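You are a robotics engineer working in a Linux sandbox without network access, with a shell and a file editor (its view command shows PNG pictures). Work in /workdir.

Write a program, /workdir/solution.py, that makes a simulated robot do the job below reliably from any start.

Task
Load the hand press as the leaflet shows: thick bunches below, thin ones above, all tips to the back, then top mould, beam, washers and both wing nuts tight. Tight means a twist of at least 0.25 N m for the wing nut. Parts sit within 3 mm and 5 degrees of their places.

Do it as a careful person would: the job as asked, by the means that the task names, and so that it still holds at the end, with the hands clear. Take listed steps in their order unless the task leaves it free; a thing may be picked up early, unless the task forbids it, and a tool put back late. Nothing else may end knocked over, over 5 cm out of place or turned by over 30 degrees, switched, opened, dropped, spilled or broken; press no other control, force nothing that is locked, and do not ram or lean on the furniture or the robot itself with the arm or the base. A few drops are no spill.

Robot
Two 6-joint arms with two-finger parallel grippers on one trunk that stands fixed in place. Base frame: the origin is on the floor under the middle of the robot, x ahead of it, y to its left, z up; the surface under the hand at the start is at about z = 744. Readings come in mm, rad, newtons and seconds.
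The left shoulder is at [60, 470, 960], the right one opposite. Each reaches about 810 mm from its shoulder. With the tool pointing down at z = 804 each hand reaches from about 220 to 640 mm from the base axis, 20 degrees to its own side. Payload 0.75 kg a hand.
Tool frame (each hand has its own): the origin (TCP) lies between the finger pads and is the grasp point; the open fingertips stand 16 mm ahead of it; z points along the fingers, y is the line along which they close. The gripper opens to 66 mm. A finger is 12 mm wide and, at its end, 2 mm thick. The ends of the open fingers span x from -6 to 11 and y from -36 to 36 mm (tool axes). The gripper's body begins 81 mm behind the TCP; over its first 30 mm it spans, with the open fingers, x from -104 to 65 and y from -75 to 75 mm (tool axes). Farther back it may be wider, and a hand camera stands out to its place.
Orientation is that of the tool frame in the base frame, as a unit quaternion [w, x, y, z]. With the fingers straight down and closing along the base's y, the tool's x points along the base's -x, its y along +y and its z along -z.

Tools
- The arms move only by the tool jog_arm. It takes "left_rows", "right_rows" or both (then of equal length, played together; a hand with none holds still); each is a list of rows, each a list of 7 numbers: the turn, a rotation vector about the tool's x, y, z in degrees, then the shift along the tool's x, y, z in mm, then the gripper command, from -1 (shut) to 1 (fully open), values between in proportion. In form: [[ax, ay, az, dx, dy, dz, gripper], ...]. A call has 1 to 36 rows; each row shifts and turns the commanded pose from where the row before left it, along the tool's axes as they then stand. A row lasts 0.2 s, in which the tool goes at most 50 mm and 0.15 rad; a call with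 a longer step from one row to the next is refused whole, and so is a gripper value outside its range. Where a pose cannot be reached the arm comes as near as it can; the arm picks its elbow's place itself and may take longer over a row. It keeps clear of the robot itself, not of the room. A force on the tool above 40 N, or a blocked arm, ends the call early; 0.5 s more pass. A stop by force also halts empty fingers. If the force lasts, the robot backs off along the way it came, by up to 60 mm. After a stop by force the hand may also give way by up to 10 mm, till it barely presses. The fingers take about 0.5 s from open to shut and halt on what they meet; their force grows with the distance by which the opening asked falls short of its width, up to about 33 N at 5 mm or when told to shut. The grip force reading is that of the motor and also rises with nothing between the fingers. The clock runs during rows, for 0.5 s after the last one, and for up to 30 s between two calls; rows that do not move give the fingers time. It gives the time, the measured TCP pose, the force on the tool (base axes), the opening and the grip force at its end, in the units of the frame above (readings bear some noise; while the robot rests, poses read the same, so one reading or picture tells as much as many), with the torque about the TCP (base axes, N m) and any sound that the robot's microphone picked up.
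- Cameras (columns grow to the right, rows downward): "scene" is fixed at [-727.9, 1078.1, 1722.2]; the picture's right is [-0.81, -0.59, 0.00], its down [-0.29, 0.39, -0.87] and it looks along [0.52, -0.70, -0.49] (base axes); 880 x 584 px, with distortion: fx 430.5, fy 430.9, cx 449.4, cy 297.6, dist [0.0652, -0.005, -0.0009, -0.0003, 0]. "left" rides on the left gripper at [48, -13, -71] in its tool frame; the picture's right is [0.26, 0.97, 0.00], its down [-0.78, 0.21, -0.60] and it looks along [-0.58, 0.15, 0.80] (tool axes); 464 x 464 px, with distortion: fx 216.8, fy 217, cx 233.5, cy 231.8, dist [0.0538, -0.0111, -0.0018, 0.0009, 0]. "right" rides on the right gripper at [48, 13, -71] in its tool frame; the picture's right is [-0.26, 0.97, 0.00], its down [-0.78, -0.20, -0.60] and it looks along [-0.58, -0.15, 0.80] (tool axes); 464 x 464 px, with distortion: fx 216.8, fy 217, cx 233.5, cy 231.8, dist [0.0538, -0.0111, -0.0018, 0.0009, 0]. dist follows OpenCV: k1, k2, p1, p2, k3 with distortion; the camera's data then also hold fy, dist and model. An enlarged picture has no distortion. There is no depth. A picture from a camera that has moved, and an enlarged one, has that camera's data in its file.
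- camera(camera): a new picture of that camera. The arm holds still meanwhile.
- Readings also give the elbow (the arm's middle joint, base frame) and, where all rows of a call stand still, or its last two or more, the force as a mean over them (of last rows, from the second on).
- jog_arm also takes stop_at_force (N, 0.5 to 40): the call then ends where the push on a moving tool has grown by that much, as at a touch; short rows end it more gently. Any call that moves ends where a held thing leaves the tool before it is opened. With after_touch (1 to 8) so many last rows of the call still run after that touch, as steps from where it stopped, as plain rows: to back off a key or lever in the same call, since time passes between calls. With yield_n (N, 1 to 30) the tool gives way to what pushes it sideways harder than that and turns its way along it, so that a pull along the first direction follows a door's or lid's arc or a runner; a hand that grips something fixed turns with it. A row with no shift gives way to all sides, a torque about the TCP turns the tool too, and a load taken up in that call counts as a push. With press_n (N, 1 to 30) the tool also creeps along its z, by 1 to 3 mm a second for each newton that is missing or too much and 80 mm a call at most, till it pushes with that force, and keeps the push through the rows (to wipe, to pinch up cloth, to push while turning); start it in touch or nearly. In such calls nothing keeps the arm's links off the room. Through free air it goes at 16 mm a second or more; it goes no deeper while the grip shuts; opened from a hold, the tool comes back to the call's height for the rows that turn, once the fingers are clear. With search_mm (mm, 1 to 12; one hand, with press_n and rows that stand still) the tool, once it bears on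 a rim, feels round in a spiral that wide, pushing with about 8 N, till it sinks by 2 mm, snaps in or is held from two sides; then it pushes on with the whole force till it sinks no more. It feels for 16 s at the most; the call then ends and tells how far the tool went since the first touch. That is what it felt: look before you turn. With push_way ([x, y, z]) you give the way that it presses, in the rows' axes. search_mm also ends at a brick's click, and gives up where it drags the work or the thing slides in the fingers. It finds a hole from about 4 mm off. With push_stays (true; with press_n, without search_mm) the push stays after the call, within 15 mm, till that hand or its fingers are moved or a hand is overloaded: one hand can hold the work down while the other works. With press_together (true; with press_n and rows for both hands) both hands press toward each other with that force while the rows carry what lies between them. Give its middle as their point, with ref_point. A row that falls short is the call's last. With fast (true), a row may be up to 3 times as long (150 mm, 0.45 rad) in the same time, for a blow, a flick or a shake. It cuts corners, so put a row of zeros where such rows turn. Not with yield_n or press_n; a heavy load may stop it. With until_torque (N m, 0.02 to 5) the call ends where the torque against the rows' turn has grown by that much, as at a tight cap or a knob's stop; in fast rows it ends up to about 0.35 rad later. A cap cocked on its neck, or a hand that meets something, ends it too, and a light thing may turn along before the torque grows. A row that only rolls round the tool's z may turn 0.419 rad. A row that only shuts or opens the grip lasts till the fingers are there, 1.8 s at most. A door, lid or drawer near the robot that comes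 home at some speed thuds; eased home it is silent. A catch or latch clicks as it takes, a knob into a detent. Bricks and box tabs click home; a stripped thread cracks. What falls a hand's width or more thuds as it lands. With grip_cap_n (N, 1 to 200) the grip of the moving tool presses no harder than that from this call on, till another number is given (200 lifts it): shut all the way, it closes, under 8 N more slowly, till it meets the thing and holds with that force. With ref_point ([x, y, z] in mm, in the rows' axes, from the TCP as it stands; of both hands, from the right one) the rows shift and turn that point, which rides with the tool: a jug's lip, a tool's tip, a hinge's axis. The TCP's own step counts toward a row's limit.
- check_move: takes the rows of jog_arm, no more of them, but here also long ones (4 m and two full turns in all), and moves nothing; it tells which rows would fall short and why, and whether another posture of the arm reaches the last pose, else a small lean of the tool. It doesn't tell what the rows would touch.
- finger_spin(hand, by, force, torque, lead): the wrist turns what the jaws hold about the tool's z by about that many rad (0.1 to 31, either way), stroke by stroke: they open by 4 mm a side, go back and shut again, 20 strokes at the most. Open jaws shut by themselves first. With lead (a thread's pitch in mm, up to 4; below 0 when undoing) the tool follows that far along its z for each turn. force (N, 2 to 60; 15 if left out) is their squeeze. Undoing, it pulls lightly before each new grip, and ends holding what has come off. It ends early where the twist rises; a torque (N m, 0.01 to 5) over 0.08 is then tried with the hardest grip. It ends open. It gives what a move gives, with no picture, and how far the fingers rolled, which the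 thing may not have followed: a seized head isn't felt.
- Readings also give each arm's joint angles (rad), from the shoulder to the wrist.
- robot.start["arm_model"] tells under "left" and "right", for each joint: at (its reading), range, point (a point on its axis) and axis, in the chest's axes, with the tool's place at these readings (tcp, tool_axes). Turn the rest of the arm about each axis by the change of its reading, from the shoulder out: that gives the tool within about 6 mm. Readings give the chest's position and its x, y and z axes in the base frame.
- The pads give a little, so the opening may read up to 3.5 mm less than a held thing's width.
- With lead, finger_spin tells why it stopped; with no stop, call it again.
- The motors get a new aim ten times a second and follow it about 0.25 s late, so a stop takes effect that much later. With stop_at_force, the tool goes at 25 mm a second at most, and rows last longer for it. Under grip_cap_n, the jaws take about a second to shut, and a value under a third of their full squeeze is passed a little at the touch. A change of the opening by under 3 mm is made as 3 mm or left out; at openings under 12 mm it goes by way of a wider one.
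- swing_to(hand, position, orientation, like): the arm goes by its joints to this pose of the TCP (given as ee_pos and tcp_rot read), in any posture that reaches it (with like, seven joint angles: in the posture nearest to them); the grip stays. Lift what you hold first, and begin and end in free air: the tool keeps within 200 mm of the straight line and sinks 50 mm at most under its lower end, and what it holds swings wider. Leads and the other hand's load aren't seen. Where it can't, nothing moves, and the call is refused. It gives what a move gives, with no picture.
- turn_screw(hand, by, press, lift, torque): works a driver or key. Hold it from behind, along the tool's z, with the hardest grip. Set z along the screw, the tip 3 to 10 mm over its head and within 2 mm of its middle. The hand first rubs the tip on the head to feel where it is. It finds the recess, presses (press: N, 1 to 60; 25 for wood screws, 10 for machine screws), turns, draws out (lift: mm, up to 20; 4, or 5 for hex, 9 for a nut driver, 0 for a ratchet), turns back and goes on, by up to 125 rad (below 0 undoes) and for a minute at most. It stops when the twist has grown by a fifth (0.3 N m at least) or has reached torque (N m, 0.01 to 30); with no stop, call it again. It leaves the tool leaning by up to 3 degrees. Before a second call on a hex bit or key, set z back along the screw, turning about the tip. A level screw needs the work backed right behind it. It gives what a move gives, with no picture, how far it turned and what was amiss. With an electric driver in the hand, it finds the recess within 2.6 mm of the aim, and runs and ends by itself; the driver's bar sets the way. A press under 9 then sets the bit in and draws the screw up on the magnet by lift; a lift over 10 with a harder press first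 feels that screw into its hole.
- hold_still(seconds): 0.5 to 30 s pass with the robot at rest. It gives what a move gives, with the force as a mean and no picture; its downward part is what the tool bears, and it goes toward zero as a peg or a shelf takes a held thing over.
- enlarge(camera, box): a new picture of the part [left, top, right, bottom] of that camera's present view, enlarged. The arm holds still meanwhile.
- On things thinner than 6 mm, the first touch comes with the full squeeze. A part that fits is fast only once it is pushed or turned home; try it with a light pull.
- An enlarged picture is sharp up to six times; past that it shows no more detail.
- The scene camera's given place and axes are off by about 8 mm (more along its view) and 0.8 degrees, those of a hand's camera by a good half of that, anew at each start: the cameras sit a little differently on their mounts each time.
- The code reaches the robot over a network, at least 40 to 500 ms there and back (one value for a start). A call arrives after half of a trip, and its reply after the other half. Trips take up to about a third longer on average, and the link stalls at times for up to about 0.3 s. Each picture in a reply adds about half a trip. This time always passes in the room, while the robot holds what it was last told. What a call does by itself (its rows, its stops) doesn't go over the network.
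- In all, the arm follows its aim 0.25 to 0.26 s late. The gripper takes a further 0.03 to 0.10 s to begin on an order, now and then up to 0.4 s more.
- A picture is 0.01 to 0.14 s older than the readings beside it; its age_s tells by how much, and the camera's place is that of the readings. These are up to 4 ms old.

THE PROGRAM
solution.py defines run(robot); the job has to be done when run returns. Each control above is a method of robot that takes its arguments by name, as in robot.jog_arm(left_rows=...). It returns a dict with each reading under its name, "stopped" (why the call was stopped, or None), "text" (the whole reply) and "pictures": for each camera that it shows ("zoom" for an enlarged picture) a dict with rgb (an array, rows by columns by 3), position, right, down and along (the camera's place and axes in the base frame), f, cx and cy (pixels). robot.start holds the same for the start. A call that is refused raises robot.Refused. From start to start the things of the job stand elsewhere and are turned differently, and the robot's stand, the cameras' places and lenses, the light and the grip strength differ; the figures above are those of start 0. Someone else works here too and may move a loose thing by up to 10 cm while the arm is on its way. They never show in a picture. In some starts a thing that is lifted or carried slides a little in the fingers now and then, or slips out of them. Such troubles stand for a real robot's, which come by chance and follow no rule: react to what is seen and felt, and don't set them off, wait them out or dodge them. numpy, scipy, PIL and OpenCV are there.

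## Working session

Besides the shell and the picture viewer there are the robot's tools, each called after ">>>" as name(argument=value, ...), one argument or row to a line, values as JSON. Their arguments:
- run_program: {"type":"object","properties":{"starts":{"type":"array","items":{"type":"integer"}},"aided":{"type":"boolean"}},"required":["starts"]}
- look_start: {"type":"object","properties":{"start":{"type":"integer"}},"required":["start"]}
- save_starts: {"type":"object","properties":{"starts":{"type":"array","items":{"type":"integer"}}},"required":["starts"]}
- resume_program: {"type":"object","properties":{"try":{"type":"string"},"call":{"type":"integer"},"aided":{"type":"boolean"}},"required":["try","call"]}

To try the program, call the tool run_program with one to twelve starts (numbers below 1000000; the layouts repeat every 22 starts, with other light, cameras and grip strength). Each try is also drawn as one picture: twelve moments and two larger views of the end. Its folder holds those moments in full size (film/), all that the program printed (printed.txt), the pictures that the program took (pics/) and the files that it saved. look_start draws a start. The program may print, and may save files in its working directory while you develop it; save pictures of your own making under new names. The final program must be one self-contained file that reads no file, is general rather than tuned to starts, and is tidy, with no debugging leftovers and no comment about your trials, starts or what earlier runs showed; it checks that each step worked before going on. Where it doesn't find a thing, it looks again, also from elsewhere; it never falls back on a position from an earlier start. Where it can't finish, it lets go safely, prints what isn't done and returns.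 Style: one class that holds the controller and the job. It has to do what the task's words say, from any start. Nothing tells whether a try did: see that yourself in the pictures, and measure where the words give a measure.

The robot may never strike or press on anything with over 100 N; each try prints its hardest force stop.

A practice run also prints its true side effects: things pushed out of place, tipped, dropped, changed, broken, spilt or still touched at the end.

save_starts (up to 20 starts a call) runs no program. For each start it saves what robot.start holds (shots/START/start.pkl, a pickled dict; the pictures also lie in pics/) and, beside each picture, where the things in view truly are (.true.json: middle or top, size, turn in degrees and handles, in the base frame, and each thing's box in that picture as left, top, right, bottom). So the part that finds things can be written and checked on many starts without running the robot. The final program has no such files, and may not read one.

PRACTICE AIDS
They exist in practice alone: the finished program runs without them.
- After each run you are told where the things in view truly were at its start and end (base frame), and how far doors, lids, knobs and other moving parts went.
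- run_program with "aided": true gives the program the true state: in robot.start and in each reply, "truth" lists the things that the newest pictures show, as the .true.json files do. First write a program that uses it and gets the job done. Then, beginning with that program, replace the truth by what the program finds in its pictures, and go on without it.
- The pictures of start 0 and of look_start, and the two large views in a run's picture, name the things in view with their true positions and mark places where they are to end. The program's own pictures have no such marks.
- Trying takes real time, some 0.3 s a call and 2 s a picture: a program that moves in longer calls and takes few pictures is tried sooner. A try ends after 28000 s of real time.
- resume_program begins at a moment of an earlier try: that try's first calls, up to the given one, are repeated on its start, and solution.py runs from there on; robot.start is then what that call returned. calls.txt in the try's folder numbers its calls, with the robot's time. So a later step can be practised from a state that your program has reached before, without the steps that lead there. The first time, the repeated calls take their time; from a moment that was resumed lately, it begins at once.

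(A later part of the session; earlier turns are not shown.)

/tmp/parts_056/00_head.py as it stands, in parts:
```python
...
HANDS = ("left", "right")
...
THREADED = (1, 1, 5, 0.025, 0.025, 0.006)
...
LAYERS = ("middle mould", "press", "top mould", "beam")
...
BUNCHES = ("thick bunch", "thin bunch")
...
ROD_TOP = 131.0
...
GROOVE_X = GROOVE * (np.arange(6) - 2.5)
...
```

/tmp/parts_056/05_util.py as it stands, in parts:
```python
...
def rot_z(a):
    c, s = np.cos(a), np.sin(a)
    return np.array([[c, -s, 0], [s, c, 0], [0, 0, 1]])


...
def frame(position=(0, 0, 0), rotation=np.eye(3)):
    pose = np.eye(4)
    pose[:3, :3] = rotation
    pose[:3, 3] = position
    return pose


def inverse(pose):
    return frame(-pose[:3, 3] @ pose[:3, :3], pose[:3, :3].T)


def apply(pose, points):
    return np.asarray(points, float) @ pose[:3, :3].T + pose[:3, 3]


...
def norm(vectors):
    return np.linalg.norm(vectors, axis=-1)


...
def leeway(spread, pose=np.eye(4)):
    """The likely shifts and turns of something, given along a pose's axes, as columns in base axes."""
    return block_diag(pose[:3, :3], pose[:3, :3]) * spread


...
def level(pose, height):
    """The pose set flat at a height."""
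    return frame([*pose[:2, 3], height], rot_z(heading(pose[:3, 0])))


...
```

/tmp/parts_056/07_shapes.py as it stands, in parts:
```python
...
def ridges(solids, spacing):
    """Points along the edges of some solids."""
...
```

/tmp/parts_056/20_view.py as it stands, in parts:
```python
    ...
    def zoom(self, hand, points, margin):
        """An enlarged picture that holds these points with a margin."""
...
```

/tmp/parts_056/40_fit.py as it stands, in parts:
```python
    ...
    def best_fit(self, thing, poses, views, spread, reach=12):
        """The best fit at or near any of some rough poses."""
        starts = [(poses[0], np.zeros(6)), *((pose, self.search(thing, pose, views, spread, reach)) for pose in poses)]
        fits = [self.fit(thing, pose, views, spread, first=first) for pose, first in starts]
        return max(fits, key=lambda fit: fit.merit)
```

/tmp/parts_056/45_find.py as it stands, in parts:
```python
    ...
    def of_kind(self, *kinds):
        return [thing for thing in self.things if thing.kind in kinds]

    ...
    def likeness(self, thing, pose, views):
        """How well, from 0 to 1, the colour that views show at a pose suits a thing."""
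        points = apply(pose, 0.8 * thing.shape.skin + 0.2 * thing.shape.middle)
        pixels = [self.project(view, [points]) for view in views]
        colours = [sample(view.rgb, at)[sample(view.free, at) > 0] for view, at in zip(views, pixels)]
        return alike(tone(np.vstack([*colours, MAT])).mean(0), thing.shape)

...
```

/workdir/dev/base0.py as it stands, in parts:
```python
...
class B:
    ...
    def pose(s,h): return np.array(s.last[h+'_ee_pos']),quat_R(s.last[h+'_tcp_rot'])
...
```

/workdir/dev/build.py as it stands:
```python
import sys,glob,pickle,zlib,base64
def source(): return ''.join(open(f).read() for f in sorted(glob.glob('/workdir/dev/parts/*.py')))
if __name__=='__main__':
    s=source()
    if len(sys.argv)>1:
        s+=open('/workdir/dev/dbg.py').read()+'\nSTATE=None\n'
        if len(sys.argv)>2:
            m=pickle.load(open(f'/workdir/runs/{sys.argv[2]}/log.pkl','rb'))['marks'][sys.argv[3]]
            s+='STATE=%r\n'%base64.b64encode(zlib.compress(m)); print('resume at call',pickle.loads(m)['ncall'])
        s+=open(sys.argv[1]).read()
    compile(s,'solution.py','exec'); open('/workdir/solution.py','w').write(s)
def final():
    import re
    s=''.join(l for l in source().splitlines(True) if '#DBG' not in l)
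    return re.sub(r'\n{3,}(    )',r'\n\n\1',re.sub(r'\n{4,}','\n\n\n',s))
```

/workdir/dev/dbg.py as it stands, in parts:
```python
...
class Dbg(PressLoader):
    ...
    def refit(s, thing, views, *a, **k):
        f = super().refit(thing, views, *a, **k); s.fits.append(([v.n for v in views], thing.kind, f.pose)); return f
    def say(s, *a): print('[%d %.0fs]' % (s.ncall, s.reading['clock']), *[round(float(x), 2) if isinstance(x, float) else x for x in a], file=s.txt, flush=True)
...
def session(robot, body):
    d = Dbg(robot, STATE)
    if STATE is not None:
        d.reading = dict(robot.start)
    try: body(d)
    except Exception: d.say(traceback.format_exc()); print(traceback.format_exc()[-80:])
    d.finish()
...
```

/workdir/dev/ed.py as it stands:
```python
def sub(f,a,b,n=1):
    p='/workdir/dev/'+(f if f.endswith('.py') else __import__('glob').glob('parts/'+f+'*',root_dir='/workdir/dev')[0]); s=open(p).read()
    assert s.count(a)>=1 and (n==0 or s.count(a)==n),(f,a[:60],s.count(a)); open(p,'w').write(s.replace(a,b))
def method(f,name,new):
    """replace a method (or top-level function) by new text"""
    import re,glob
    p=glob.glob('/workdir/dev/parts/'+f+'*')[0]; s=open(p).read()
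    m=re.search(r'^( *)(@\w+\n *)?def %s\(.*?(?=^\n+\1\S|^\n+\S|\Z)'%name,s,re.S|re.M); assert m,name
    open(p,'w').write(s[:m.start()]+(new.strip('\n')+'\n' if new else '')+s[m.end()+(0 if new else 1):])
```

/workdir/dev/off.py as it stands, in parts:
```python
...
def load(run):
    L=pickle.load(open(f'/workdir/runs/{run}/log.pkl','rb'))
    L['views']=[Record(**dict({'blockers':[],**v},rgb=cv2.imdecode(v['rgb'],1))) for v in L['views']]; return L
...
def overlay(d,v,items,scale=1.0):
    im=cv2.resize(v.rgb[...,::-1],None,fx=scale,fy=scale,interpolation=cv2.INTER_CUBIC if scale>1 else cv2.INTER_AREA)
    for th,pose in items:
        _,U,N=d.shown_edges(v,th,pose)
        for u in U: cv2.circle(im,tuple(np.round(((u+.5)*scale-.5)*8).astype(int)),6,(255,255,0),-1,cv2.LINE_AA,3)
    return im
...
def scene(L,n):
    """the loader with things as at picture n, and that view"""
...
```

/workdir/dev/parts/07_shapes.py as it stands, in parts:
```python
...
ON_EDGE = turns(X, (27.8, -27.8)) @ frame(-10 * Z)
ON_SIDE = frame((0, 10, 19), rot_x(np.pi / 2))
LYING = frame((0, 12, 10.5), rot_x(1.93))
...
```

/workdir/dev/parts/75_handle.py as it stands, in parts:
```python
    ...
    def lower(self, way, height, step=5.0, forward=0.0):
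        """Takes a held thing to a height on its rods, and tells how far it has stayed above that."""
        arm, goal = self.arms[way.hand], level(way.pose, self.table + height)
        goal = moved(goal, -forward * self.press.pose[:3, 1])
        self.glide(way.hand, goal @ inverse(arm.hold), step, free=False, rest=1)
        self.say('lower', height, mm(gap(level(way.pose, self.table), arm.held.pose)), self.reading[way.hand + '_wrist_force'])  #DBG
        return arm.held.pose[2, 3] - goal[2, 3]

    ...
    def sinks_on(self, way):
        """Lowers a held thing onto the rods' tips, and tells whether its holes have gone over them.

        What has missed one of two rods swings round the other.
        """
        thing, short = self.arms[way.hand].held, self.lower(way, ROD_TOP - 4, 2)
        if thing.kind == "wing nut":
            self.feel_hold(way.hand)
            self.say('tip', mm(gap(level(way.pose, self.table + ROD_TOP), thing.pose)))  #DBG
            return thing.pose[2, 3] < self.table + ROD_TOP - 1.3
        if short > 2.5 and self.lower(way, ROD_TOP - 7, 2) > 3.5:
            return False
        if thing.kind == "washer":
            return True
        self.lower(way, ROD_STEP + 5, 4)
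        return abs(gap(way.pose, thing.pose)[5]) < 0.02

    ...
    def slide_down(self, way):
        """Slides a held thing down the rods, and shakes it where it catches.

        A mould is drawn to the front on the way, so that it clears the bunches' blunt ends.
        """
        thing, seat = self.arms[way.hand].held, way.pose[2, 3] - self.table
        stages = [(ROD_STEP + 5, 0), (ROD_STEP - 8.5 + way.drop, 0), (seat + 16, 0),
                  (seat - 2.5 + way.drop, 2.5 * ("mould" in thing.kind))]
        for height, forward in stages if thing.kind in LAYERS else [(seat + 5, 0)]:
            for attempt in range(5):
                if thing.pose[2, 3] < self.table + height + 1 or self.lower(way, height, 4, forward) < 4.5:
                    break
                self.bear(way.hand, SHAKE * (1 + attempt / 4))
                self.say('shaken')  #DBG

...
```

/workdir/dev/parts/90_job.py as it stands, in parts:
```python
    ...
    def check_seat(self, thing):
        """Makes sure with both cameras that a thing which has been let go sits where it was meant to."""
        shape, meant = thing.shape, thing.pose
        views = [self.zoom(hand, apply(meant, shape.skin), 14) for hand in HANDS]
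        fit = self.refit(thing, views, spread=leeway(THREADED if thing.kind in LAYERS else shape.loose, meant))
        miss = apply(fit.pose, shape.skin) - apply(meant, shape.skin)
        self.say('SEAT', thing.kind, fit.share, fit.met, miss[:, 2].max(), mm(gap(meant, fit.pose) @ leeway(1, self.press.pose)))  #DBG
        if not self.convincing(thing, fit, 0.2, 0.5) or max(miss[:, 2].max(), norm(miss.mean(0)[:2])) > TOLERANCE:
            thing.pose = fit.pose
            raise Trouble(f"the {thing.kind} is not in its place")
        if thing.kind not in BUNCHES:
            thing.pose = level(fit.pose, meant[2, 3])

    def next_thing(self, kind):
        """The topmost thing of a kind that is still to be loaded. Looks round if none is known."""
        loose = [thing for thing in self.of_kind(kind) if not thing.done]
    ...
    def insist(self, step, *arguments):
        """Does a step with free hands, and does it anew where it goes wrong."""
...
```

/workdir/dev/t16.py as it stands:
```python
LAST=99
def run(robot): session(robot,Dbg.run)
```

```bash
cd /workdir/dev; cp -r parts /tmp/parts_061; cat > e1.py <<'E'
from ed import *
sub('90','''        """Makes sure with both cameras that a thing which has been let go sits where it was meant to."""
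        shape, meant = thing.shape, thing.pose
        views = [self.zoom(hand, apply(meant, shape.skin), 14) for hand in HANDS]
        fit = self.refit(thing, views, spread=leeway(THREADED if thing.kind in LAYERS else shape.loose, meant))
''','''        """Makes sure with both cameras that a thing which has been let go sits where it was meant to.

        A groove's rim may pass for a bunch in it, so a bunch is also sought across the ridges.
        """
        shape, meant = thing.shape, thing.pose
        views = [self.zoom(hand, apply(meant, shape.skin), 14) for hand in HANDS]
        spread = leeway(THREADED if thing.kind in LAYERS else shape.loose, meant)
        fit = self.refit(thing, views, spread=spread)
        if thing.kind in BUNCHES:
            groove = level(meant, meant[2, 3])
            astray = self.best_fit(thing, groove @ ACROSS, views, spread)
            if astray.met > fit.met and np.abs(apply(inverse(groove) @ astray.pose, shape.skin)[:, 0]).max() > 17:
                fit = astray
''')
sub('07','''ON_SIDE =''','''ACROSS = np.array([frame((x, 0, 7), rot_z(yaw)) for x in (-10, 10) for yaw in (-0.14, 0.14)])
ON_SIDE =''')
sub('75','''        if thing.kind == "washer":
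            return True
''','''        if thing.kind == "washer":
            return self.lower(way, ROD_TOP - 10, 4) < 5.5
''')
sub('75','''        for height, forward in stages if thing.kind in LAYERS else [(seat + 5, 0)]:''','''        for height, forward in stages if thing.kind in LAYERS else [(seat + 7, 0)]:''')
E
python3 e1.py; cat > t17.py <<'E'
LAST=14
def job(s):
    goal=s.press.pose@frame((GROOVE_X[2],0,61.5))
    th=min(s.of_kind('thin bunch'),key=lambda t:norm(t.pose[:3,3]-goal[:3,3])); th.done=False
    try: s.check_seat(th)
    except Trouble as t: s.say('TROUBLE',t)
    s.insist(s.load,th,goal)
def run(robot): session(robot,job)
E
python3 build.py t17.py 061_start83 10; cat dbg.py
```

```text
resume at call 488


import pickle, time, traceback, base64, zlib
np.set_printoptions(precision=2, suppress=True, linewidth=200)
class Dbg(PressLoader):
    def __init__(s, robot, state=None):
        s.ncall = 0; s.log = []; s.vlog = []; s.txt = open('log.txt', 'w'); s.marks = {}; s.fits = []
        if state is None: super().__init__(robot)
        else:
            s.__dict__.update(pickle.loads(zlib.decompress(base64.b64decode(state)))); s.robot = robot; unpack(s)
    def call(s, name, **k):
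        if s.ncall > globals().get('CAP', 2200): raise SystemError('cap')
        t = time.time(); r = super().call(name, **k); s.ncall += 1
        s.log.append(dict(n=s.ncall, name=name, k={a: b for a, b in k.items() if 'rows' not in a}, wall=time.time() - t, r={a: b for a, b in r.items() if a not in ('pictures', 'text')}, q={h: s.arms[h].q.copy() for h in HANDS}, cmd={h: s.arms[h].command.copy() for h in HANDS}))
        if r.get('stopped'): s.say('STOPPED', r['stopped'])
        odd = {a: b for a, b in r.items() if not a.startswith(('left_', 'right_', 'chest', 'clock', 'truth', 'text', 'pictures', 'stop', 'taken')) and 'joints allow' not in a}
        if odd and name != 'enlarge': s.say('ODD', odd)
        if 'truth' in r: s.truth = r['truth']
        return r
    def make_view(s, hand, picture):
        v = super().make_view(hand, picture); v.n = s.ncall
        d = {a: b for a, b in v.__dict__.items() if a not in ('light', 'free')}; d['rgb'] = cv2.imencode('.jpg', v.rgb, [cv2.IMWRITE_JPEG_QUALITY, 96, cv2.IMWRITE_JPEG_SAMPLING_FACTOR, cv2.IMWRITE_JPEG_SAMPLING_FACTOR_444])[1]; d['things'] = [(t.kind, t.pose.copy()) for t in s.things]; s.vlog.append(d); return v
    def refit(s, thing, views, *a, **k):
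        f = super().refit(thing, views, *a, **k); s.fits.append(([v.n for v in views], thing.kind, f.pose)); return f
    def say(s, *a): print('[%d %.0fs]' % (s.ncall, s.reading['clock']), *[round(float(x), 2) if isinstance(x, float) else x for x in a], file=s.txt, flush=True)
    def mark(s, name):
        D = {k: v for k, v in s.__dict__.items() if k not in ('robot', 'log', 'vlog', 'txt', 'marks', 'fits')}
        s.marks[name] = pickle.dumps(pack(D)); s.say('MARK', name)
        if name == str(globals().get('LAST')): raise SystemError('last')
    def finish(s, **extra):
        pickle.dump(dict(log=s.log, views=s.vlog, marks=s.marks, fits=s.fits, start=s.robot.start, **extra), open('log.pkl', 'wb'))
def session(robot, body):
    d = Dbg(robot, STATE)
    if STATE is not None:
        d.reading = dict(robot.start)
    try: body(d)
    except Exception: d.say(traceback.format_exc()); print(traceback.format_exc()[-80:])
    d.finish()
def mm(g): return (g * np.repeat([1, 1000], 3)).round(1)
def show(T): return np.r_[T[:3, 3], np.degrees(heading(T[:3, 0])), T[:2, 2] * 1000].round(1)

def pack(D):
    T = D['things']; ix = lambda v: ('#', T.index(v)) if isinstance(v, Thing) else v
    D = {k: ix(v) for k, v in D.items()}; D['things'] = [{k: ix(v) for k, v in vars(t).items() if k not in ('shape', 'screens')} for t in T]
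    D['arms'] = {h: Record(**{k: ix(v) for k, v in vars(a).items()}) for h, a in D['arms'].items()}; return D
def unpack(s):
    s.mishaps=[]
    T = [Thing(t['kind'], t['pose']) for t in s.things]
    for t, u in zip(T, s.things): t.__dict__.update(u)
    s.things = T
    for o in [s, *T, *s.arms.values()]:
        for k, v in list(vars(o).items()):
            if isinstance(v, tuple) and len(v) == 2 and isinstance(v[0], str) and v[0] == '#': setattr(o, k, T[v[1]])
def get(d, kind): return [t for t in d.things if t.kind == kind][0]
def ball(c, r): return np.array(c) + r * np.r_[np.eye(3), -np.eye(3)]
def lag(d, h='left'): a = d.arms[h]; T, p, x = d.chain(h, a.q); return (np.linalg.solve(np.vstack([np.cross(x, T[:3, 3] - p).T, x.T]), gap(T, a.command)) * 1000).round(0)
def tell(d, name): d.say([(t['centre'], t['yaw'], t['tilt']) for t in getattr(d, 'truth', []) if name in t['name']])
def state(d, tag, h='left'): d.say(tag, d.tool(h)[:3, 3] - Z * d.table, 'open', d.opening(h), d.reading[h + '_grasp_force'], 'lag', lag(d, h), 'F', d.reading[h + '_wrist_force'], d.reading[h + '_ft_torque'])
```

>>> resume_program(
  try="061_start83",
  call=488,
)

```text
start 83: the program ran to its end; ended at 1377 s after 53 calls; force stops 0; side effects: none; picture: runs/062_start83/film.png
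truly, at the start (base frame, mm): middle mould middle [366.0, 75.0, 752.0], turned -88.0 degrees; top mould middle [695.0, 492.0, 756.0], turned 81.0 degrees; press beam middle [534.0, 452.0, 749.0], turned -97.0 degrees; thick bunch middle [518.0, -169.0, 757.0], turned 0.0 degrees; thick bunch middle [518.0, -205.0, 757.0], turned 0.0 degrees; thick bunch middle [638.0, -101.0, 749.0], turned -101.0 degrees; thick bunch middle [312.0, -443.0, 749.0], turned -147.0 degrees; thick bunch middle [584.0, -482.0, 749.0], turned 49.0 degrees; thick bunch middle [518.0, -349.0, 757.0], turned 180.0 degrees; thin bunch middle [354.0, -165.0, 755.0], turned 177.0 degrees; thin bunch middle [352.0, -201.0, 755.0], turned -3.0 degrees; thin bunch middle [349.0, -237.0, 755.0], turned -3.0 degrees; thin bunch middle [233.0, -355.0, 747.0], turned -90.0 degrees; thin bunch middle [345.0, -309.0, 755.0], turned -3.0 degrees; thin bunch middle [343.0, -345.0, 755.0], turned -3.0 degrees; press washer middle [321.0, 357.0, 756.0], turned -94.0 degrees
truly, at the end (base frame, mm): middle mould middle [554.0, 53.0, 788.0], turned -93.0 degrees; top mould middle [695.0, 492.0, 756.0], turned 81.0 degrees; press beam middle [534.0, 452.0, 749.0], turned -97.0 degrees; thin bunch middle [555.0, 70.0, 800.0], turned -3.0 degrees; thin bunch middle [352.0, -201.0, 755.0], turned -3.0 degrees; thin bunch middle [349.0, -237.0, 755.0], turned -3.0 degrees; thin bunch middle [556.0, 105.0, 800.0], turned -3.0 degrees; thin bunch middle [559.0, 140.0, 800.0], turned -3.0 degrees; press washer middle [321.0, 357.0, 756.0], turned -94.0 degrees; press washer middle [317.0, 302.0, 756.0], turned -94.0 degrees; wing nut middle [431.0, 478.0, 751.0], turned 6.0 degrees; wing nut middle [411.0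, 562.0, 751.0], turned -114.0 degrees; hand press leaflet middle [807.0, 27.0, 871.0], turned -95.0 degrees; thick bunch board middle [518.0, -259.0, 746.0], turned -90.0 degrees; thin bunch board middle [348.0, -254.0, 745.0], turned -93.0 degrees; wing nut board middle [323.0, 397.0, 749.0], turned -94.0 degrees
```

```bash
cd /workdir/dev; ./lg 062_start83; python3 build.py t16.py
```

```text
[490] SEAT thin bunch 0.76 40 2.72 [-0.8 -2 0.9 -26.3 -18 -1.5]
[496] inspect thin bunch 0.75 45 [-1.24 1.3 -1.16] 40.97
[502] inspect thin bunch 0.83 92 [-0.23 0.76 0.12] 46.21
[502] plan left 20.93 True [0 -8.95 9.18] [549.5 92.4 808.5 -78.8 -2.8 -2.7]
[505] hover 0.4 26 [0.25 -0.54 -0.11] [35.33 0.19]
[505] TROUBLE the thin bunch has moved
[511] inspect thin bunch 0.9 105 [0.06 -0.15 -0.06] 51.01
[511] plan left 20.99 True [0 -2.02 14.34] [549.6 92.2 808.5 -79.1 4.2 -10.9]
[514] hover 0.39 15 [0.23 -1.23 1.25] [-34.69 0.56]
[514] TROUBLE the thin bunch has moved
[520] inspect thin bunch 0.85 96 [0.1 0.07 -0.04] 45.31
[520] plan left 27.35 True [0 -2.77 11.67] [549.7 92.3 808.4 -79 4.9 -16.3]
[523] hover 0.62 15 [0.26 -1.26 0.89] [-63.02 0.58]
[526] at grasp [0.15 -0.62 0.11 0 0 -0.01]
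[527] shut 15.7 5.6
[533] hold 0.46 20 [0.1 0.2 -0.5 -0.2 -2.7 2.5]
[537] at put 6 [-0.9 1.9 4.9 -0.6 -51.4 -3.6] [-65.79 -0.03]
[541] SEAT thin bunch 1.07 33 1.51 [-0.4 -0.5 1 8 11.7 -6.7]
```

>>> run_program(
  starts=[92,93,94,95,96,97,98,99,100,101,102,103],
)

```text
start 92: the program ran to its end; ended at 3275 s after 1293 calls; force stops 4, the hardest at 50 N; side effects: none; picture: runs/063_start92/film.png
truly, at the start (base frame, mm): middle mould middle [345.0, 57.0, 753.0], turned -84.0 degrees; top mould middle [542.0, 510.0, 757.0], turned -84.0 degrees; press beam middle [382.0, 485.0, 750.0], turned -87.0 degrees; thick bunch middle [558.0, -164.0, 758.0], turned 6.0 degrees; thick bunch middle [570.0, -103.0, 750.0], turned 174.0 degrees; thick bunch middle [604.0, -417.0, 750.0], turned -158.0 degrees; thick bunch middle [569.0, -272.0, 758.0], turned 6.0 degrees; thick bunch middle [573.0, -308.0, 758.0], turned 6.0 degrees; thick bunch middle [577.0, -343.0, 758.0], turned -174.0 degrees; thin bunch middle [393.0, -470.0, 748.0], turned -46.0 degrees; thin bunch middle [364.0, -217.0, 756.0], turned 2.0 degrees; thin bunch middle [365.0, -253.0, 756.0], turned 2.0 degrees; thin bunch middle [366.0, -289.0, 756.0], turned -178.0 degrees; thin bunch middle [394.0, -127.0, 748.0], turned 176.0 degrees; thin bunch middle [368.0, -361.0, 756.0], turned 2.0 degrees; press washer middle [294.0, 384.0, 757.0], turned -85.0 degrees
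truly, at the end (base frame, mm): middle mould middle [542.0, 80.0, 789.0], turned -84.0 degrees; top mould middle [542.0, 81.0, 819.0], turned -84.0 degrees; press beam middle [543.0, 81.0, 846.0], turned 96.0 degrees; press washer middle [556.0, -50.0, 857.0], turned -48.0 degrees; wing nut middle [557.0, -50.0, 870.0], turned -154.0 degrees; wing nut middle [530.0, 211.0, 871.0], turned 19.0 degrees; wing nut board middle [291.0, 424.0, 750.0], turned -86.0 degrees; thin bunch board middle [365.0, -272.0, 747.0], turned -88.0 degrees; thick bunch board middle [567.0, -254.0, 747.0], turned -84.0 degrees
The press is loaded and both wing nuts are tight.

start 93: the program ran to its end; ended at 3233 s after 1374 calls; force stops 13, the hardest at 40 N; side effects: none; picture: runs/063_start93/film.png
truly, at the start (base frame, mm): middle mould middle [411.0, 102.0, 756.0], turned -99.0 degrees; top mould middle [744.0, 518.0, 760.0], turned 154.0 degrees; press beam middle [497.0, 506.0, 753.0], turned -96.0 degrees; thick bunch middle [541.0, -132.0, 761.0], turned -9.0 degrees; thick bunch middle [629.0, -217.0, 753.0], turned -99.0 degrees; thick bunch middle [586.0, -85.0, 753.0], turned -6.0 degrees; thick bunch middle [524.0, -239.0, 761.0], turned -9.0 degrees; thick bunch middle [284.0, -379.0, 753.0], turned -20.0 degrees; thick bunch middle [511.0, -403.0, 753.0], turned -68.0 degrees; thin bunch middle [363.0, -104.0, 759.0], turned 171.0 degrees; thin bunch middle [358.0, -140.0, 759.0], turned -9.0 degrees; thin bunch middle [352.0, -176.0, 759.0], turned -9.0 degrees; thin bunch middle [346.0, -211.0, 759.0], turned 171.0 degrees; thin bunch middle [341.0, -247.0, 759.0], turned -9.0 degrees; thin bunch middle [403.0, -357.0, 751.0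], turned 80.0 degrees; press washer middle [396.0, 441.0, 760.0], turned -91.0 degrees
truly, at the end (base frame, mm): middle mould middle [588.0, 108.0, 792.0], turned -99.0 degrees; top mould middle [588.0, 108.0, 822.0], turned -99.0 degrees; press beam middle [588.0, 108.0, 849.0], turned 81.0 degrees; press washer middle [568.0, -21.0, 860.0], turned -86.0 degrees; press washer middle [609.0, 237.0, 860.0], turned 98.0 degrees; wing nut middle [569.0, -21.0, 874.0], turned 132.0 degrees; wing nut middle [609.0, 237.0, 874.0], turned -157.0 degrees; wing nut board middle [397.0, 481.0, 753.0], turned -91.0 degrees; thin bunch board middle [349.0, -192.0, 750.0], turned -99.0 degrees; thick bunch board middle [527.0, -221.0, 750.0], turned -99.0 degrees
The press is loaded and both wing nuts are tight.

start 94: the program ran to its end; ended at 3381 s after 1418 calls; force stops 9, the hardest at 47 N; side effects: none; picture: runs/063_start94/film.png
truly, at the start (base frame, mm): middle mould middle [368.0, 17.0, 758.0], turned 121.0 degrees; top mould middle [579.0, 500.0, 762.0], turned -98.0 degrees; press beam middle [411.0, 437.0, 755.0], turned 100.0 degrees; thick bunch middle [586.0, -178.0, 763.0], turned 9.0 degrees; thick bunch middle [686.0, -163.0, 755.0], turned -82.0 degrees; thick bunch middle [597.0, -249.0, 763.0], turned -171.0 degrees; thick bunch middle [602.0, -285.0, 763.0], turned 9.0 degrees; thick bunch middle [634.0, -446.0, 755.0], turned -147.0 degrees; thick bunch middle [613.0, -356.0, 763.0], turned -171.0 degrees; thin bunch middle [418.0, -202.0, 761.0], turned -175.0 degrees; thin bunch middle [421.0, -238.0, 761.0], turned 5.0 degrees; thin bunch middle [424.0, -274.0, 761.0], turned 5.0 degrees; thin bunch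 middle [472.0, -448.0, 753.0], turned 174.0 degrees; thin bunch middle [431.0, -346.0, 761.0], turned 5.0 degrees; thin bunch middle [434.0, -382.0, 761.0], turned 5.0 degrees; press washer middle [307.0, 304.0, 762.0], turned -93.0 degrees
truly, at the end (base frame, mm): middle mould middle [573.0, 66.0, 794.0], turned -82.0 degrees; top mould middle [573.0, 67.0, 824.0], turned -82.0 degrees; press beam middle [574.0, 66.0, 851.0], turned 97.0 degrees; press washer middle [591.0, -63.0, 862.0], turned 56.0 degrees; wing nut middle [556.0, 196.0, 875.0], turned -152.0 degrees; wing nut middle [591.0, -63.0, 875.0], turned 42.0 degrees; wing nut board middle [309.0, 344.0, 754.0], turned -94.0 degrees; thin bunch board middle [426.0, -292.0, 751.0], turned -85.0 degrees; thick bunch board middle [599.0, -267.0, 752.0], turned -81.0 degrees
The press is loaded and both wing nuts are tight.

start 95: the program ran to its end; ended at 3295 s after 1332 calls; force stops 15, the hardest at 40 N; side effects: none; picture: runs/063_start95/film.png
truly, at the start (base frame, mm): middle mould middle [362.0, 119.0, 758.0], turned 95.0 degrees; top mould middle [669.0, 509.0, 762.0], turned -169.0 degrees; press beam middle [446.0, 495.0, 755.0], turned -75.0 degrees; thick bunch middle [534.0, -129.0, 764.0], turned 8.0 degrees; thick bunch middle [539.0, -165.0, 764.0], turned 8.0 degrees; thick bunch middle [544.0, -201.0, 764.0], turned -172.0 degrees; thick bunch middle [510.0, -411.0, 756.0], turned 158.0 degrees; thick bunch middle [553.0, -272.0, 764.0], turned 8.0 degrees; thick bunch middle [716.0, -244.0, 756.0], turned 20.0 degrees; thin bunch middle [367.0, -115.0, 761.0], turned -177.0 degrees; thin bunch middle [368.0, -151.0, 761.0], turned 3.0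 degrees; thin bunch middle [370.0, -187.0, 761.0], turned 3.0 degrees; thin bunch middle [372.0, -223.0, 761.0], turned -177.0 degrees; thin bunch middle [341.0, -412.0, 753.0], turned 143.0 degrees; thin bunch middle [375.0, -295.0, 761.0], turned 3.0 degrees; press washer middle [280.0, 405.0, 763.0], turned -94.0 degrees
truly, at the end (base frame, mm): middle mould middle [543.0, 128.0, 794.0], turned -86.0 degrees; top mould middle [544.0, 128.0, 824.0], turned -86.0 degrees; press beam middle [544.0, 128.0, 851.0], turned -86.0 degrees; press washer middle [553.0, -4.0, 862.0], turned 133.0 degrees; wing nut middle [535.0, 258.0, 876.0], turned 41.0 degrees; wing nut middle [553.0, -4.0, 876.0], turned -120.0 degrees; wing nut board middle [283.0, 445.0, 755.0], turned -95.0 degrees; thin bunch board middle [371.0, -205.0, 752.0], turned -87.0 degrees; thick bunch board middle [546.0, -218.0, 753.0], turned -82.0 degrees
The press is loaded and both wing nuts are tight.

start 96: the program ran to its end; ended at 3276 s after 1412 calls; force stops 15, the hardest at 40 N; side effects: none; picture: runs/063_start96/film.png
truly, at the start (base frame, mm): middle mould middle [452.0, -10.0, 744.0], turned -98.0 degrees; top mould middle [738.0, 398.0, 748.0], turned 83.0 degrees; press beam middle [529.0, 347.0, 741.0], turned -102.0 degrees; thick bunch middle [666.0, -241.0, 744.0], turned 25.0 degrees; thick bunch middle [596.0, -321.0, 749.0], turned -5.0 degrees; thick bunch middle [394.0, -526.0, 741.0], turned -10.0 degrees; thick bunch middle [488.0, -258.0, 749.0], turned 96.0 degrees; thick bunch middle [586.0, -429.0, 749.0], turned -5.0 degrees; thick bunch middle [583.0, -464.0, 749.0], turned 175.0 degrees; thin bunch middle [309.0, -346.0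, 739.0], turned -95.0 degrees; thin bunch middle [417.0, -305.0, 747.0], turned -5.0 degrees; thin bunch middle [413.0, -341.0, 747.0], turned -5.0 degrees; thin bunch middle [327.0, -119.0, 739.0], turned -100.0 degrees; thin bunch middle [407.0, -413.0, 747.0], turned -5.0 degrees; thin bunch middle [404.0, -448.0, 747.0], turned -5.0 degrees; press washer middle [428.0, 277.0, 748.0], turned -95.0 degrees
truly, at the end (base frame, mm): middle mould middle [630.0, -42.0, 780.0], turned -95.0 degrees; top mould middle [632.0, -42.0, 810.0], turned -95.0 degrees; press beam middle [631.0, -43.0, 837.0], turned -95.0 degrees; press washer middle [642.0, 88.0, 848.0], turned -56.0 degrees; press washer middle [619.0, -172.0, 848.0], turned -16.0 degrees; wing nut middle [642.0, 88.0, 861.0], turned 158.0 degrees; wing nut middle [619.0, -172.0, 861.0], turned -158.0 degrees; thin bunch board middle [412.0, -358.0, 737.0], turned -95.0 degrees; wing nut board middle [431.0, 317.0, 740.0], turned -95.0 degrees; thick bunch board middle [591.0, -376.0, 738.0], turned -95.0 degrees
The press is loaded and both wing nuts are tight.

start 97: the program ran to its end; ended at 2892 s after 1065 calls; force stops 1, the hardest at 40 N; side effects: none; picture: runs/063_start97/film.png
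truly, at the start (base frame, mm): middle mould middle [291.0, 47.0, 747.0], turned -86.0 degrees; top mould middle [555.0, 501.0, 751.0], turned -76.0 degrees; press beam middle [351.0, 441.0, 744.0], turned -89.0 degrees; thick bunch middle [693.0, -247.0, 745.0], turned 95.0 degrees; thick bunch middle [472.0, -128.0, 745.0], turned 19.0 degrees; thick bunch middle [557.0, -461.0, 745.0], turned 17.0 degrees; thick bunch middle [492.0, -295.0, 753.0], turned 4.0 degrees; thick bunch middle [494.0, -330.0, 753.0], turned 4.0 degrees; thick bunch middle [497.0, -366.0, 753.0], turned -176.0 degrees; thin bunch middle [337.0, -147.0, 742.0], turned 4.0 degrees; thin bunch middle [329.0, -233.0, 750.0], turned 3.0 degrees; thin bunch middle [331.0, -269.0, 750.0], turned 3.0 degrees; thin bunch middle [333.0, -305.0, 750.0], turned -177.0 degrees; thin bunch middle [335.0, -341.0, 750.0], turned 3.0 degrees; thin bunch middle [313.0, -498.0, 742.0], turned 176.0 degrees; press washer middle [283.0, 336.0, 752.0], turned -84.0 degrees
truly, at the end (base frame, mm): middle mould middle [480.0, 58.0, 783.0], turned -86.0 degrees; top mould middle [480.0, 59.0, 813.0], turned -86.0 degrees; press beam middle [480.0, 57.0, 840.0], turned 93.0 degrees; press washer middle [472.0, 190.0, 851.0], turned 74.0 degrees; wing nut middle [472.0, 189.0, 865.0], turned -34.0 degrees; wing nut middle [488.0, -72.0, 865.0], turned 120.0 degrees; wing nut board middle [279.0, 375.0, 744.0], turned -84.0 degrees; thin bunch board middle [332.0, -287.0, 741.0], turned -87.0 degrees; thick bunch board middle [491.0, -277.0, 742.0], turned -86.0 degrees
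The press is loaded and both wing nuts are tight.

start 98: the program ran to its end; ended at 2974 s after 1251 calls; force stops 5, the hardest at 63 N; side effects: none; picture: runs/063_start98/film.png
truly, at the start (base frame, mm): middle mould middle [361.0, 146.0, 753.0], turned -100.0 degrees; top mould middle [701.0, 494.0, 757.0], turned 2.0 degrees; press beam middle [439.0, 503.0, 750.0], turned -90.0 degrees; thick bunch middle [573.0, -92.0, 758.0], turned 1.0 degrees; thick bunch middle [412.0, -386.0, 750.0], turned -127.0 degrees; thick bunch middle [574.0, -164.0, 758.0], turned -179.0 degrees; thick bunch middle [561.0, -381.0, 750.0], turned -126.0 degrees; thick bunch middle [576.0, -236.0, 758.0], turned 1.0 degrees; thick bunch middle [576.0, -272.0, 758.0], turned -179.0 degrees; thin bunch middle [383.0, -106.0, 756.0], turned 179.0 degrees; thin bunch middle [382.0, -142.0, 756.0], turned -1.0 degrees; thin bunch middle [381.0, -178.0, 756.0], turned -1.0 degrees; thin bunch middle [380.0, -214.0, 756.0], turned 179.0 degrees; thin bunch middle [379.0, -250.0, 756.0], turned -1.0 degrees; thin bunch middle [316.0, -392.0, 748.0], turned -69.0 degrees; press washer middle [326.0, 477.0, 757.0], turned -98.0 degrees
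truly, at the end (base frame, mm): middle mould middle [553.0, 129.0, 789.0], turned -93.0 degrees; top mould middle [553.0, 130.0, 819.0], turned -93.0 degrees; press beam middle [555.0, 129.0, 846.0], turned 87.0 degrees; press washer middle [547.0, -1.0, 857.0], turned 139.0 degrees; press washer middle [561.0, 260.0, 857.0], turned 74.0 degrees; wing nut middle [547.0, -1.0, 871.0], turned 154.0 degrees; wing nut middle [561.0, 261.0, 871.0], turned -159.0 degrees; wing nut board middle [331.0, 516.0, 750.0], turned -98.0 degrees; thin bunch board middle [380.0, -197.0, 747.0], turned -91.0 degrees
The press is loaded and both wing nuts are tight.

start 99: the program ran to its end; ended at 3194 s after 1176 calls; force stops 0; side effects: none; picture: runs/063_start99/film.png
truly, at the start (base frame, mm): middle mould middle [343.0, 44.0, 744.0], turned -80.0 degrees; top mould middle [515.0, 431.0, 748.0], turned -90.0 degrees; press beam middle [368.0, 433.0, 741.0], turned -84.0 degrees; thick bunch middle [634.0, -111.0, 746.0], turned -129.0 degrees; thick bunch middle [668.0, -194.0, 749.0], turned 3.0 degrees; thick bunch middle [670.0, -230.0, 749.0], turned -177.0 degrees; thick bunch middle [557.0, -444.0, 741.0], turned -130.0 degrees; thick bunch middle [673.0, -301.0, 749.0], turned 3.0 degrees; thick bunch middle [748.0, -386.0, 747.0], turned 117.0 degrees; thin bunch middle [412.0, -144.0, 739.0], turned -177.0 degrees; thin bunch middle [387.0, -227.0, 747.0], turned 6.0 degrees; thin bunch middle [391.0, -262.0, 747.0], turned 6.0 degrees; thin bunch middle [395.0, -298.0, 747.0], turned -174.0 degrees; thin bunch middle [398.0, -334.0, 747.0], turned 6.0 degrees; thin bunch middle [285.0, -271.0, 739.0], turned 88.0 degrees; press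 washer middle [290.0, 377.0, 749.0], turned -89.0 degrees
truly, at the end (base frame, mm): middle mould middle [544.0, 73.0, 780.0], turned -84.0 degrees; top mould middle [544.0, 74.0, 810.0], turned -84.0 degrees; press beam middle [544.0, 74.0, 837.0], turned 96.0 degrees; press washer middle [531.0, 203.0, 848.0], turned 48.0 degrees; press washer middle [559.0, -56.0, 848.0], turned -24.0 degrees; wing nut middle [531.0, 204.0, 862.0], turned 168.0 degrees; wing nut middle [560.0, -57.0, 862.0], turned -26.0 degrees; wing nut board middle [289.0, 417.0, 741.0], turned -89.0 degrees; thin bunch board middle [393.0, -280.0, 738.0], turned -84.0 degrees
The press is loaded and both wing nuts are tight.

start 100: the program ran to its end; ended at 3935 s after 1661 calls; force stops 14, the hardest at 40 N; side effects: none; picture: runs/063_start100/film.png
truly, at the start (base frame, mm): middle mould middle [452.0, 102.0, 746.0], turned -103.0 degrees; top mould middle [713.0, 441.0, 749.0], turned -108.0 degrees; press beam middle [569.0, 465.0, 742.0], turned -103.0 degrees; thick bunch middle [411.0, -113.0, 743.0], turned 170.0 degrees; thick bunch middle [598.0, -138.0, 743.0], turned -3.0 degrees; thick bunch middle [573.0, -324.0, 751.0], turned -8.0 degrees; thick bunch middle [500.0, -442.0, 743.0], turned 69.0 degrees; thick bunch middle [413.0, -437.0, 743.0], turned -112.0 degrees; thick bunch middle [565.0, -359.0, 751.0], turned 172.0 degrees; thin bunch middle [413.0, -154.0, 749.0], turned 172.0 degrees; thin bunch middle [408.0, -190.0, 749.0], turned -8.0 degrees; thin bunch middle [403.0, -226.0, 749.0], turned -8.0 degrees; thin bunch middle [397.0, -261.0, 749.0], turned 172.0 degrees; thin bunch middle [392.0, -297.0, 749.0], turned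 -8.0 degrees; thin bunch middle [387.0, -332.0, 749.0], turned -8.0 degrees; press washer middle [454.0, 391.0, 750.0], turned -98.0 degrees
truly, at the end (base frame, mm): middle mould middle [636.0, 60.0, 781.0], turned -98.0 degrees; top mould middle [636.0, 60.0, 811.0], turned -98.0 degrees; press beam middle [637.0, 60.0, 838.0], turned 81.0 degrees; press washer middle [657.0, 190.0, 850.0], turned -52.0 degrees; wing nut middle [657.0, 190.0, 863.0], turned -20.0 degrees; wing nut middle [618.0, -70.0, 863.0], turned 60.0 degrees; wing nut board middle [460.0, 430.0, 742.0], turned -99.0 degrees; thin bunch board middle [400.0, -243.0, 739.0], turned -99.0 degrees; thick bunch board middle [578.0, -269.0, 740.0], turned -98.0 degrees
The press is loaded and both wing nuts are tight.

start 101: the program ran to its end; ended at 3143 s after 1320 calls; force stops 13, the hardest at 40 N; side effects: none; picture: runs/063_start101/film.png
truly, at the start (base frame, mm): middle mould middle [394.0, 94.0, 747.0], turned -80.0 degrees; top mould middle [711.0, 472.0, 751.0], turned 179.0 degrees; press beam middle [451.0, 458.0, 744.0], turned -79.0 degrees; thick bunch middle [680.0, -186.0, 752.0], turned -5.0 degrees; thick bunch middle [677.0, -222.0, 752.0], turned -5.0 degrees; thick bunch middle [674.0, -258.0, 752.0], turned 175.0 degrees; thick bunch middle [675.0, -422.0, 749.0], turned 92.0 degrees; thick bunch middle [667.0, -330.0, 752.0], turned -5.0 degrees; thick bunch middle [517.0, -433.0, 744.0], turned -162.0 degrees; thin bunch middle [435.0, -146.0, 750.0], turned 179.0 degrees; thin bunch middle [435.0, -182.0, 750.0], turned -1.0 degrees; thin bunch middle [434.0, -218.0, 750.0], turned -1.0 degrees; thin bunch middle [434.0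, -254.0, 750.0], turned 179.0 degrees; thin bunch middle [433.0, -290.0, 750.0], turned -1.0 degrees; thin bunch middle [361.0, -387.0, 742.0], turned 157.0 degrees; press washer middle [356.0, 418.0, 751.0], turned -88.0 degrees
truly, at the end (base frame, mm): middle mould middle [597.0, 97.0, 783.0], turned -85.0 degrees; top mould middle [597.0, 97.0, 813.0], turned -85.0 degrees; press beam middle [598.0, 96.0, 840.0], turned -84.0 degrees; press washer middle [609.0, -33.0, 851.0], turned 166.0 degrees; press washer middle [586.0, 228.0, 851.0], turned 157.0 degrees; wing nut middle [585.0, 227.0, 864.0], turned -4.0 degrees; wing nut middle [610.0, -34.0, 864.0], turned 132.0 degrees; wing nut board middle [355.0, 458.0, 743.0], turned -88.0 degrees; thin bunch board middle [433.0, -236.0, 740.0], turned -91.0 degrees
The press is loaded and both wing nuts are tight.

start 102: the program ran to its end; ended at 2703 s after 1075 calls; force stops 3, the hardest at 54 N; side effects: none; picture: runs/063_start102/film.png
truly, at the start (base frame, mm): middle mould middle [336.0, 225.0, 761.0], turned -99.0 degrees; top mould middle [597.0, 547.0, 765.0], turned 73.0 degrees; press beam middle [448.0, 566.0, 758.0], turned -93.0 degrees; thick bunch middle [547.0, -7.0, 768.0], turned 27.0 degrees; thick bunch middle [418.0, -336.0, 758.0], turned 88.0 degrees; thick bunch middle [505.0, -129.0, 766.0], turned 174.0 degrees; thick bunch middle [474.0, -310.0, 760.0], turned 73.0 degrees; thick bunch middle [320.0, 11.0, 758.0], turned 178.0 degrees; thick bunch middle [635.0, -313.0, 758.0], turned -87.0 degrees; thin bunch middle [301.0, -54.0, 764.0], turned 180.0 degrees; thin bunch middle [301.0, -90.0, 764.0], turned 0.0 degrees; thin bunch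 middle [301.0, -126.0, 764.0], turned 0.0 degrees; thin bunch middle [301.0, -162.0, 764.0], turned 180.0 degrees; thin bunch middle [301.0, -198.0, 764.0], turned 0.0 degrees; thin bunch middle [290.0, -249.0, 765.0], turned -158.0 degrees; press washer middle [354.0, 508.0, 765.0], turned -96.0 degrees
truly, at the end (base frame, mm): middle mould middle [549.0, 185.0, 797.0], turned -96.0 degrees; top mould middle [549.0, 185.0, 827.0], turned -96.0 degrees; press beam middle [549.0, 186.0, 854.0], turned 84.0 degrees; press washer middle [564.0, 316.0, 865.0], turned 97.0 degrees; wing nut middle [564.0, 315.0, 878.0], turned -160.0 degrees; wing nut middle [535.0, 55.0, 879.0], turned 0.0 degrees; wing nut board middle [358.0, 548.0, 758.0], turned -97.0 degrees
The press is loaded and both wing nuts are tight.

start 103: the program ran to its end; ended at 2749 s after 1180 calls; force stops 6, the hardest at 40 N; side effects: none; picture: runs/063_start103/film.png
truly, at the start (base frame, mm): middle mould middle [366.0, 146.0, 756.0], turned -89.0 degrees; top mould middle [505.0, 508.0, 760.0], turned -83.0 degrees; press beam middle [388.0, 496.0, 753.0], turned 96.0 degrees; thick bunch middle [652.0, -111.0, 762.0], turned 4.0 degrees; thick bunch middle [654.0, -147.0, 762.0], turned 4.0 degrees; thick bunch middle [570.0, -25.0, 754.0], turned 169.0 degrees; thick bunch middle [659.0, -218.0, 762.0], turned 4.0 degrees; thick bunch middle [725.0, -309.0, 761.0], turned 100.0 degrees; thick bunch middle [549.0, -386.0, 754.0], turned 32.0 degrees; thin bunch middle [404.0, -84.0, 759.0], turned -176.0 degrees; thin bunch middle [406.0, -120.0, 759.0], turned 4.0 degrees; thin bunch middle [408.0, -156.0, 759.0], turned 4.0 degrees; thin bunch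 middle [303.0, -157.0, 751.0], turned 99.0 degrees; thin bunch middle [413.0, -228.0, 759.0], turned 4.0 degrees; thin bunch middle [420.0, -360.0, 751.0], turned -76.0 degrees; press washer middle [319.0, 439.0, 761.0], turned -81.0 degrees
truly, at the end (base frame, mm): middle mould middle [557.0, 162.0, 792.0], turned -85.0 degrees; top mould middle [557.0, 162.0, 822.0], turned -85.0 degrees; press beam middle [557.0, 162.0, 849.0], turned -85.0 degrees; press washer middle [568.0, 30.0, 860.0], turned -118.0 degrees; press washer middle [547.0, 292.0, 861.0], turned 57.0 degrees; wing nut middle [568.0, 31.0, 874.0], turned 70.0 degrees; wing nut middle [546.0, 292.0, 874.0], turned 151.0 degrees; wing nut board middle [313.0, 478.0, 753.0], turned -81.0 degrees; thin bunch board middle [409.0, -174.0, 750.0], turned -86.0 degrees
The press is loaded and both wing nuts are tight.
```

```bash
cd /workdir/dev; cat > s6.py <<'E'
from off import *
ims=[]
for run,n in (('061_start83',488),('062_start83',490)):
    L=load(run)
    if not L['marks']: L['marks']=load('061_start83')['marks']
    d,v2=scene(L,n); _,v1=scene(L,n-1); V=[v1,v2]
    goal=d.press.pose@frame((GROOVE_X[2],0,61.5))
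    th=min(d.of_kind('thin bunch'),key=lambda t:norm(t.pose[:3,3]-goal[:3,3]))
    meant=th.pose; flat=level(meant,meant[2,3]); sp=leeway(th.shape.loose,meant)
    desc=lambda f: np.r_[f.share,f.met,f.merit,apply(inverse(flat)@f.pose,[(0,-60,0),(0,60,0)]).ravel()-[0,-60,0,0,60,0]]
    f0=d.refit(th,V,spread=sp); print(run,'seat',desc(f0),d.likeness(th,f0.pose,V))
    for G in flat@ACROSS:
        f=d.best_fit(th,[G],V,sp); print('   ',desc(f),d.likeness(th,f.pose,V))
    f=d.best_fit(th,flat@ACROSS,V,sp); print('  all',desc(f))
    ims.append(np.hstack([overlay(d,v,[(th,g.pose)]) for g in (f0,f) for v in V]))
cv2.imwrite('/tmp/a.png',np.vstack(ims))
E
./py s6.py; for r in ../runs/063_start*; do N=14 ./tr $(basename $r) | cut -c1-420; done
```

```text
061_start83 seat [ 0.76 41.   -7.   -0.93 -1.85  2.46 -0.66 -1.89 -0.74] 0.767529211012693
    [   0.25   24.   -118.     -8.3    -7.31   10.54    0.87   -8.24   -1.21] 0.853351932702933
    [  0.65  68.    -6.     0.38   0.09   8.   -28.32  -3.41  10.08] 0.9801490362025627
    [   0.21   21.   -137.     -3.99   -7.62    5.04    3.65   -7.92    8.69] 0.7318961295624364
    [  0.58  45.   -21.    -0.89  -0.81   3.34  -0.73  -0.85   0.21] 0.766445482129314
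  all [  0.65  68.    -6.     0.38   0.09   8.   -28.32  -3.41  10.08]
062_start83 seat [ 0.76 40.   -8.   -0.89 -2.    2.41 -0.63 -2.05 -0.73] 0.8203936076107485
    [   0.25   23.   -117.     -8.06   -7.31    9.91    0.61   -8.14   -1.21] 0.8876821919856306
    [  0.69  72.     6.    -0.12   0.33   9.41 -28.04  -2.97   9.34] 0.9984584091898716
    [   0.12   10.   -130.     -4.75   -7.41    1.2    25.79  -11.9    12.29] 0.5568271833516695
    [  0.49  40.   -42.    -0.82  -0.81   3.27  -0.87  -0.84   0.55] 0.817432678390775
  all [  0.69  72.     6.    -0.12   0.33   9.41 -28.04  -2.97   9.34]
[307] thickbu after SEAT: the thick bunch is not in its place; [325] thickbu after shut: r4 SLIP; [346] thickbu after shut: the fingers missed the thick bunch; [384] thickbu after SEAT: the thick bunch is not in its place; 
[405] thinbun after hover: the thin bunch has moved; 

[561] thinbun after SEAT: the thin bunch is not in its place; 
[242] thickbu after SEAT: the thick bunch is not in its place; [426] thinbun after hover: the thin bunch has moved; [509] thinbun after SEAT: the thin bunch is not in its place; [836] wingnut after shut: the fingers missed the wing nut; [852] wingnut after ODD: the arm fell short; [925] wingnut after hold: r2 SLIP; 
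[156] thickbu after shut: r7 SLIP; [342] middlem after shut: r4 SLIP; [619] thinbun after SEAT: the thin bunch is not in its place; [646] thinbun after SEAT: the thin bunch is not in its place; 
[316] thickbu after SEAT: the thick bunch is not in its place; [827] wingnut after tip: the wing nut has slipped; [1387] wingnut after tw: r6  at 40 N; 
[232] thickbu after SEAT: the thick bunch is not in its place; [246] thickbu after shut: the fingers missed the thick bunch; [263] thickbu after shut: the thick bunch has slipped; [531] thinbun after SEAT: the thin bunch is not in its place; 
[356] thinbun after SEAT: the thin bunch is not in its place; [678] washer1 after shut: the fingers missed the washer; 
[151] thickbu after SEAT: the thick bunch is not in its place; [242] middlem after shut: r9 SLIP; [280] middlem after SEAT: the middle mould is not in its place; [715] wingnut after swing: the wing nut has slipped; 
[318] middlem after lower: r6 SLIP; [416] thinbun after hover: the thin bunch has moved; 
```

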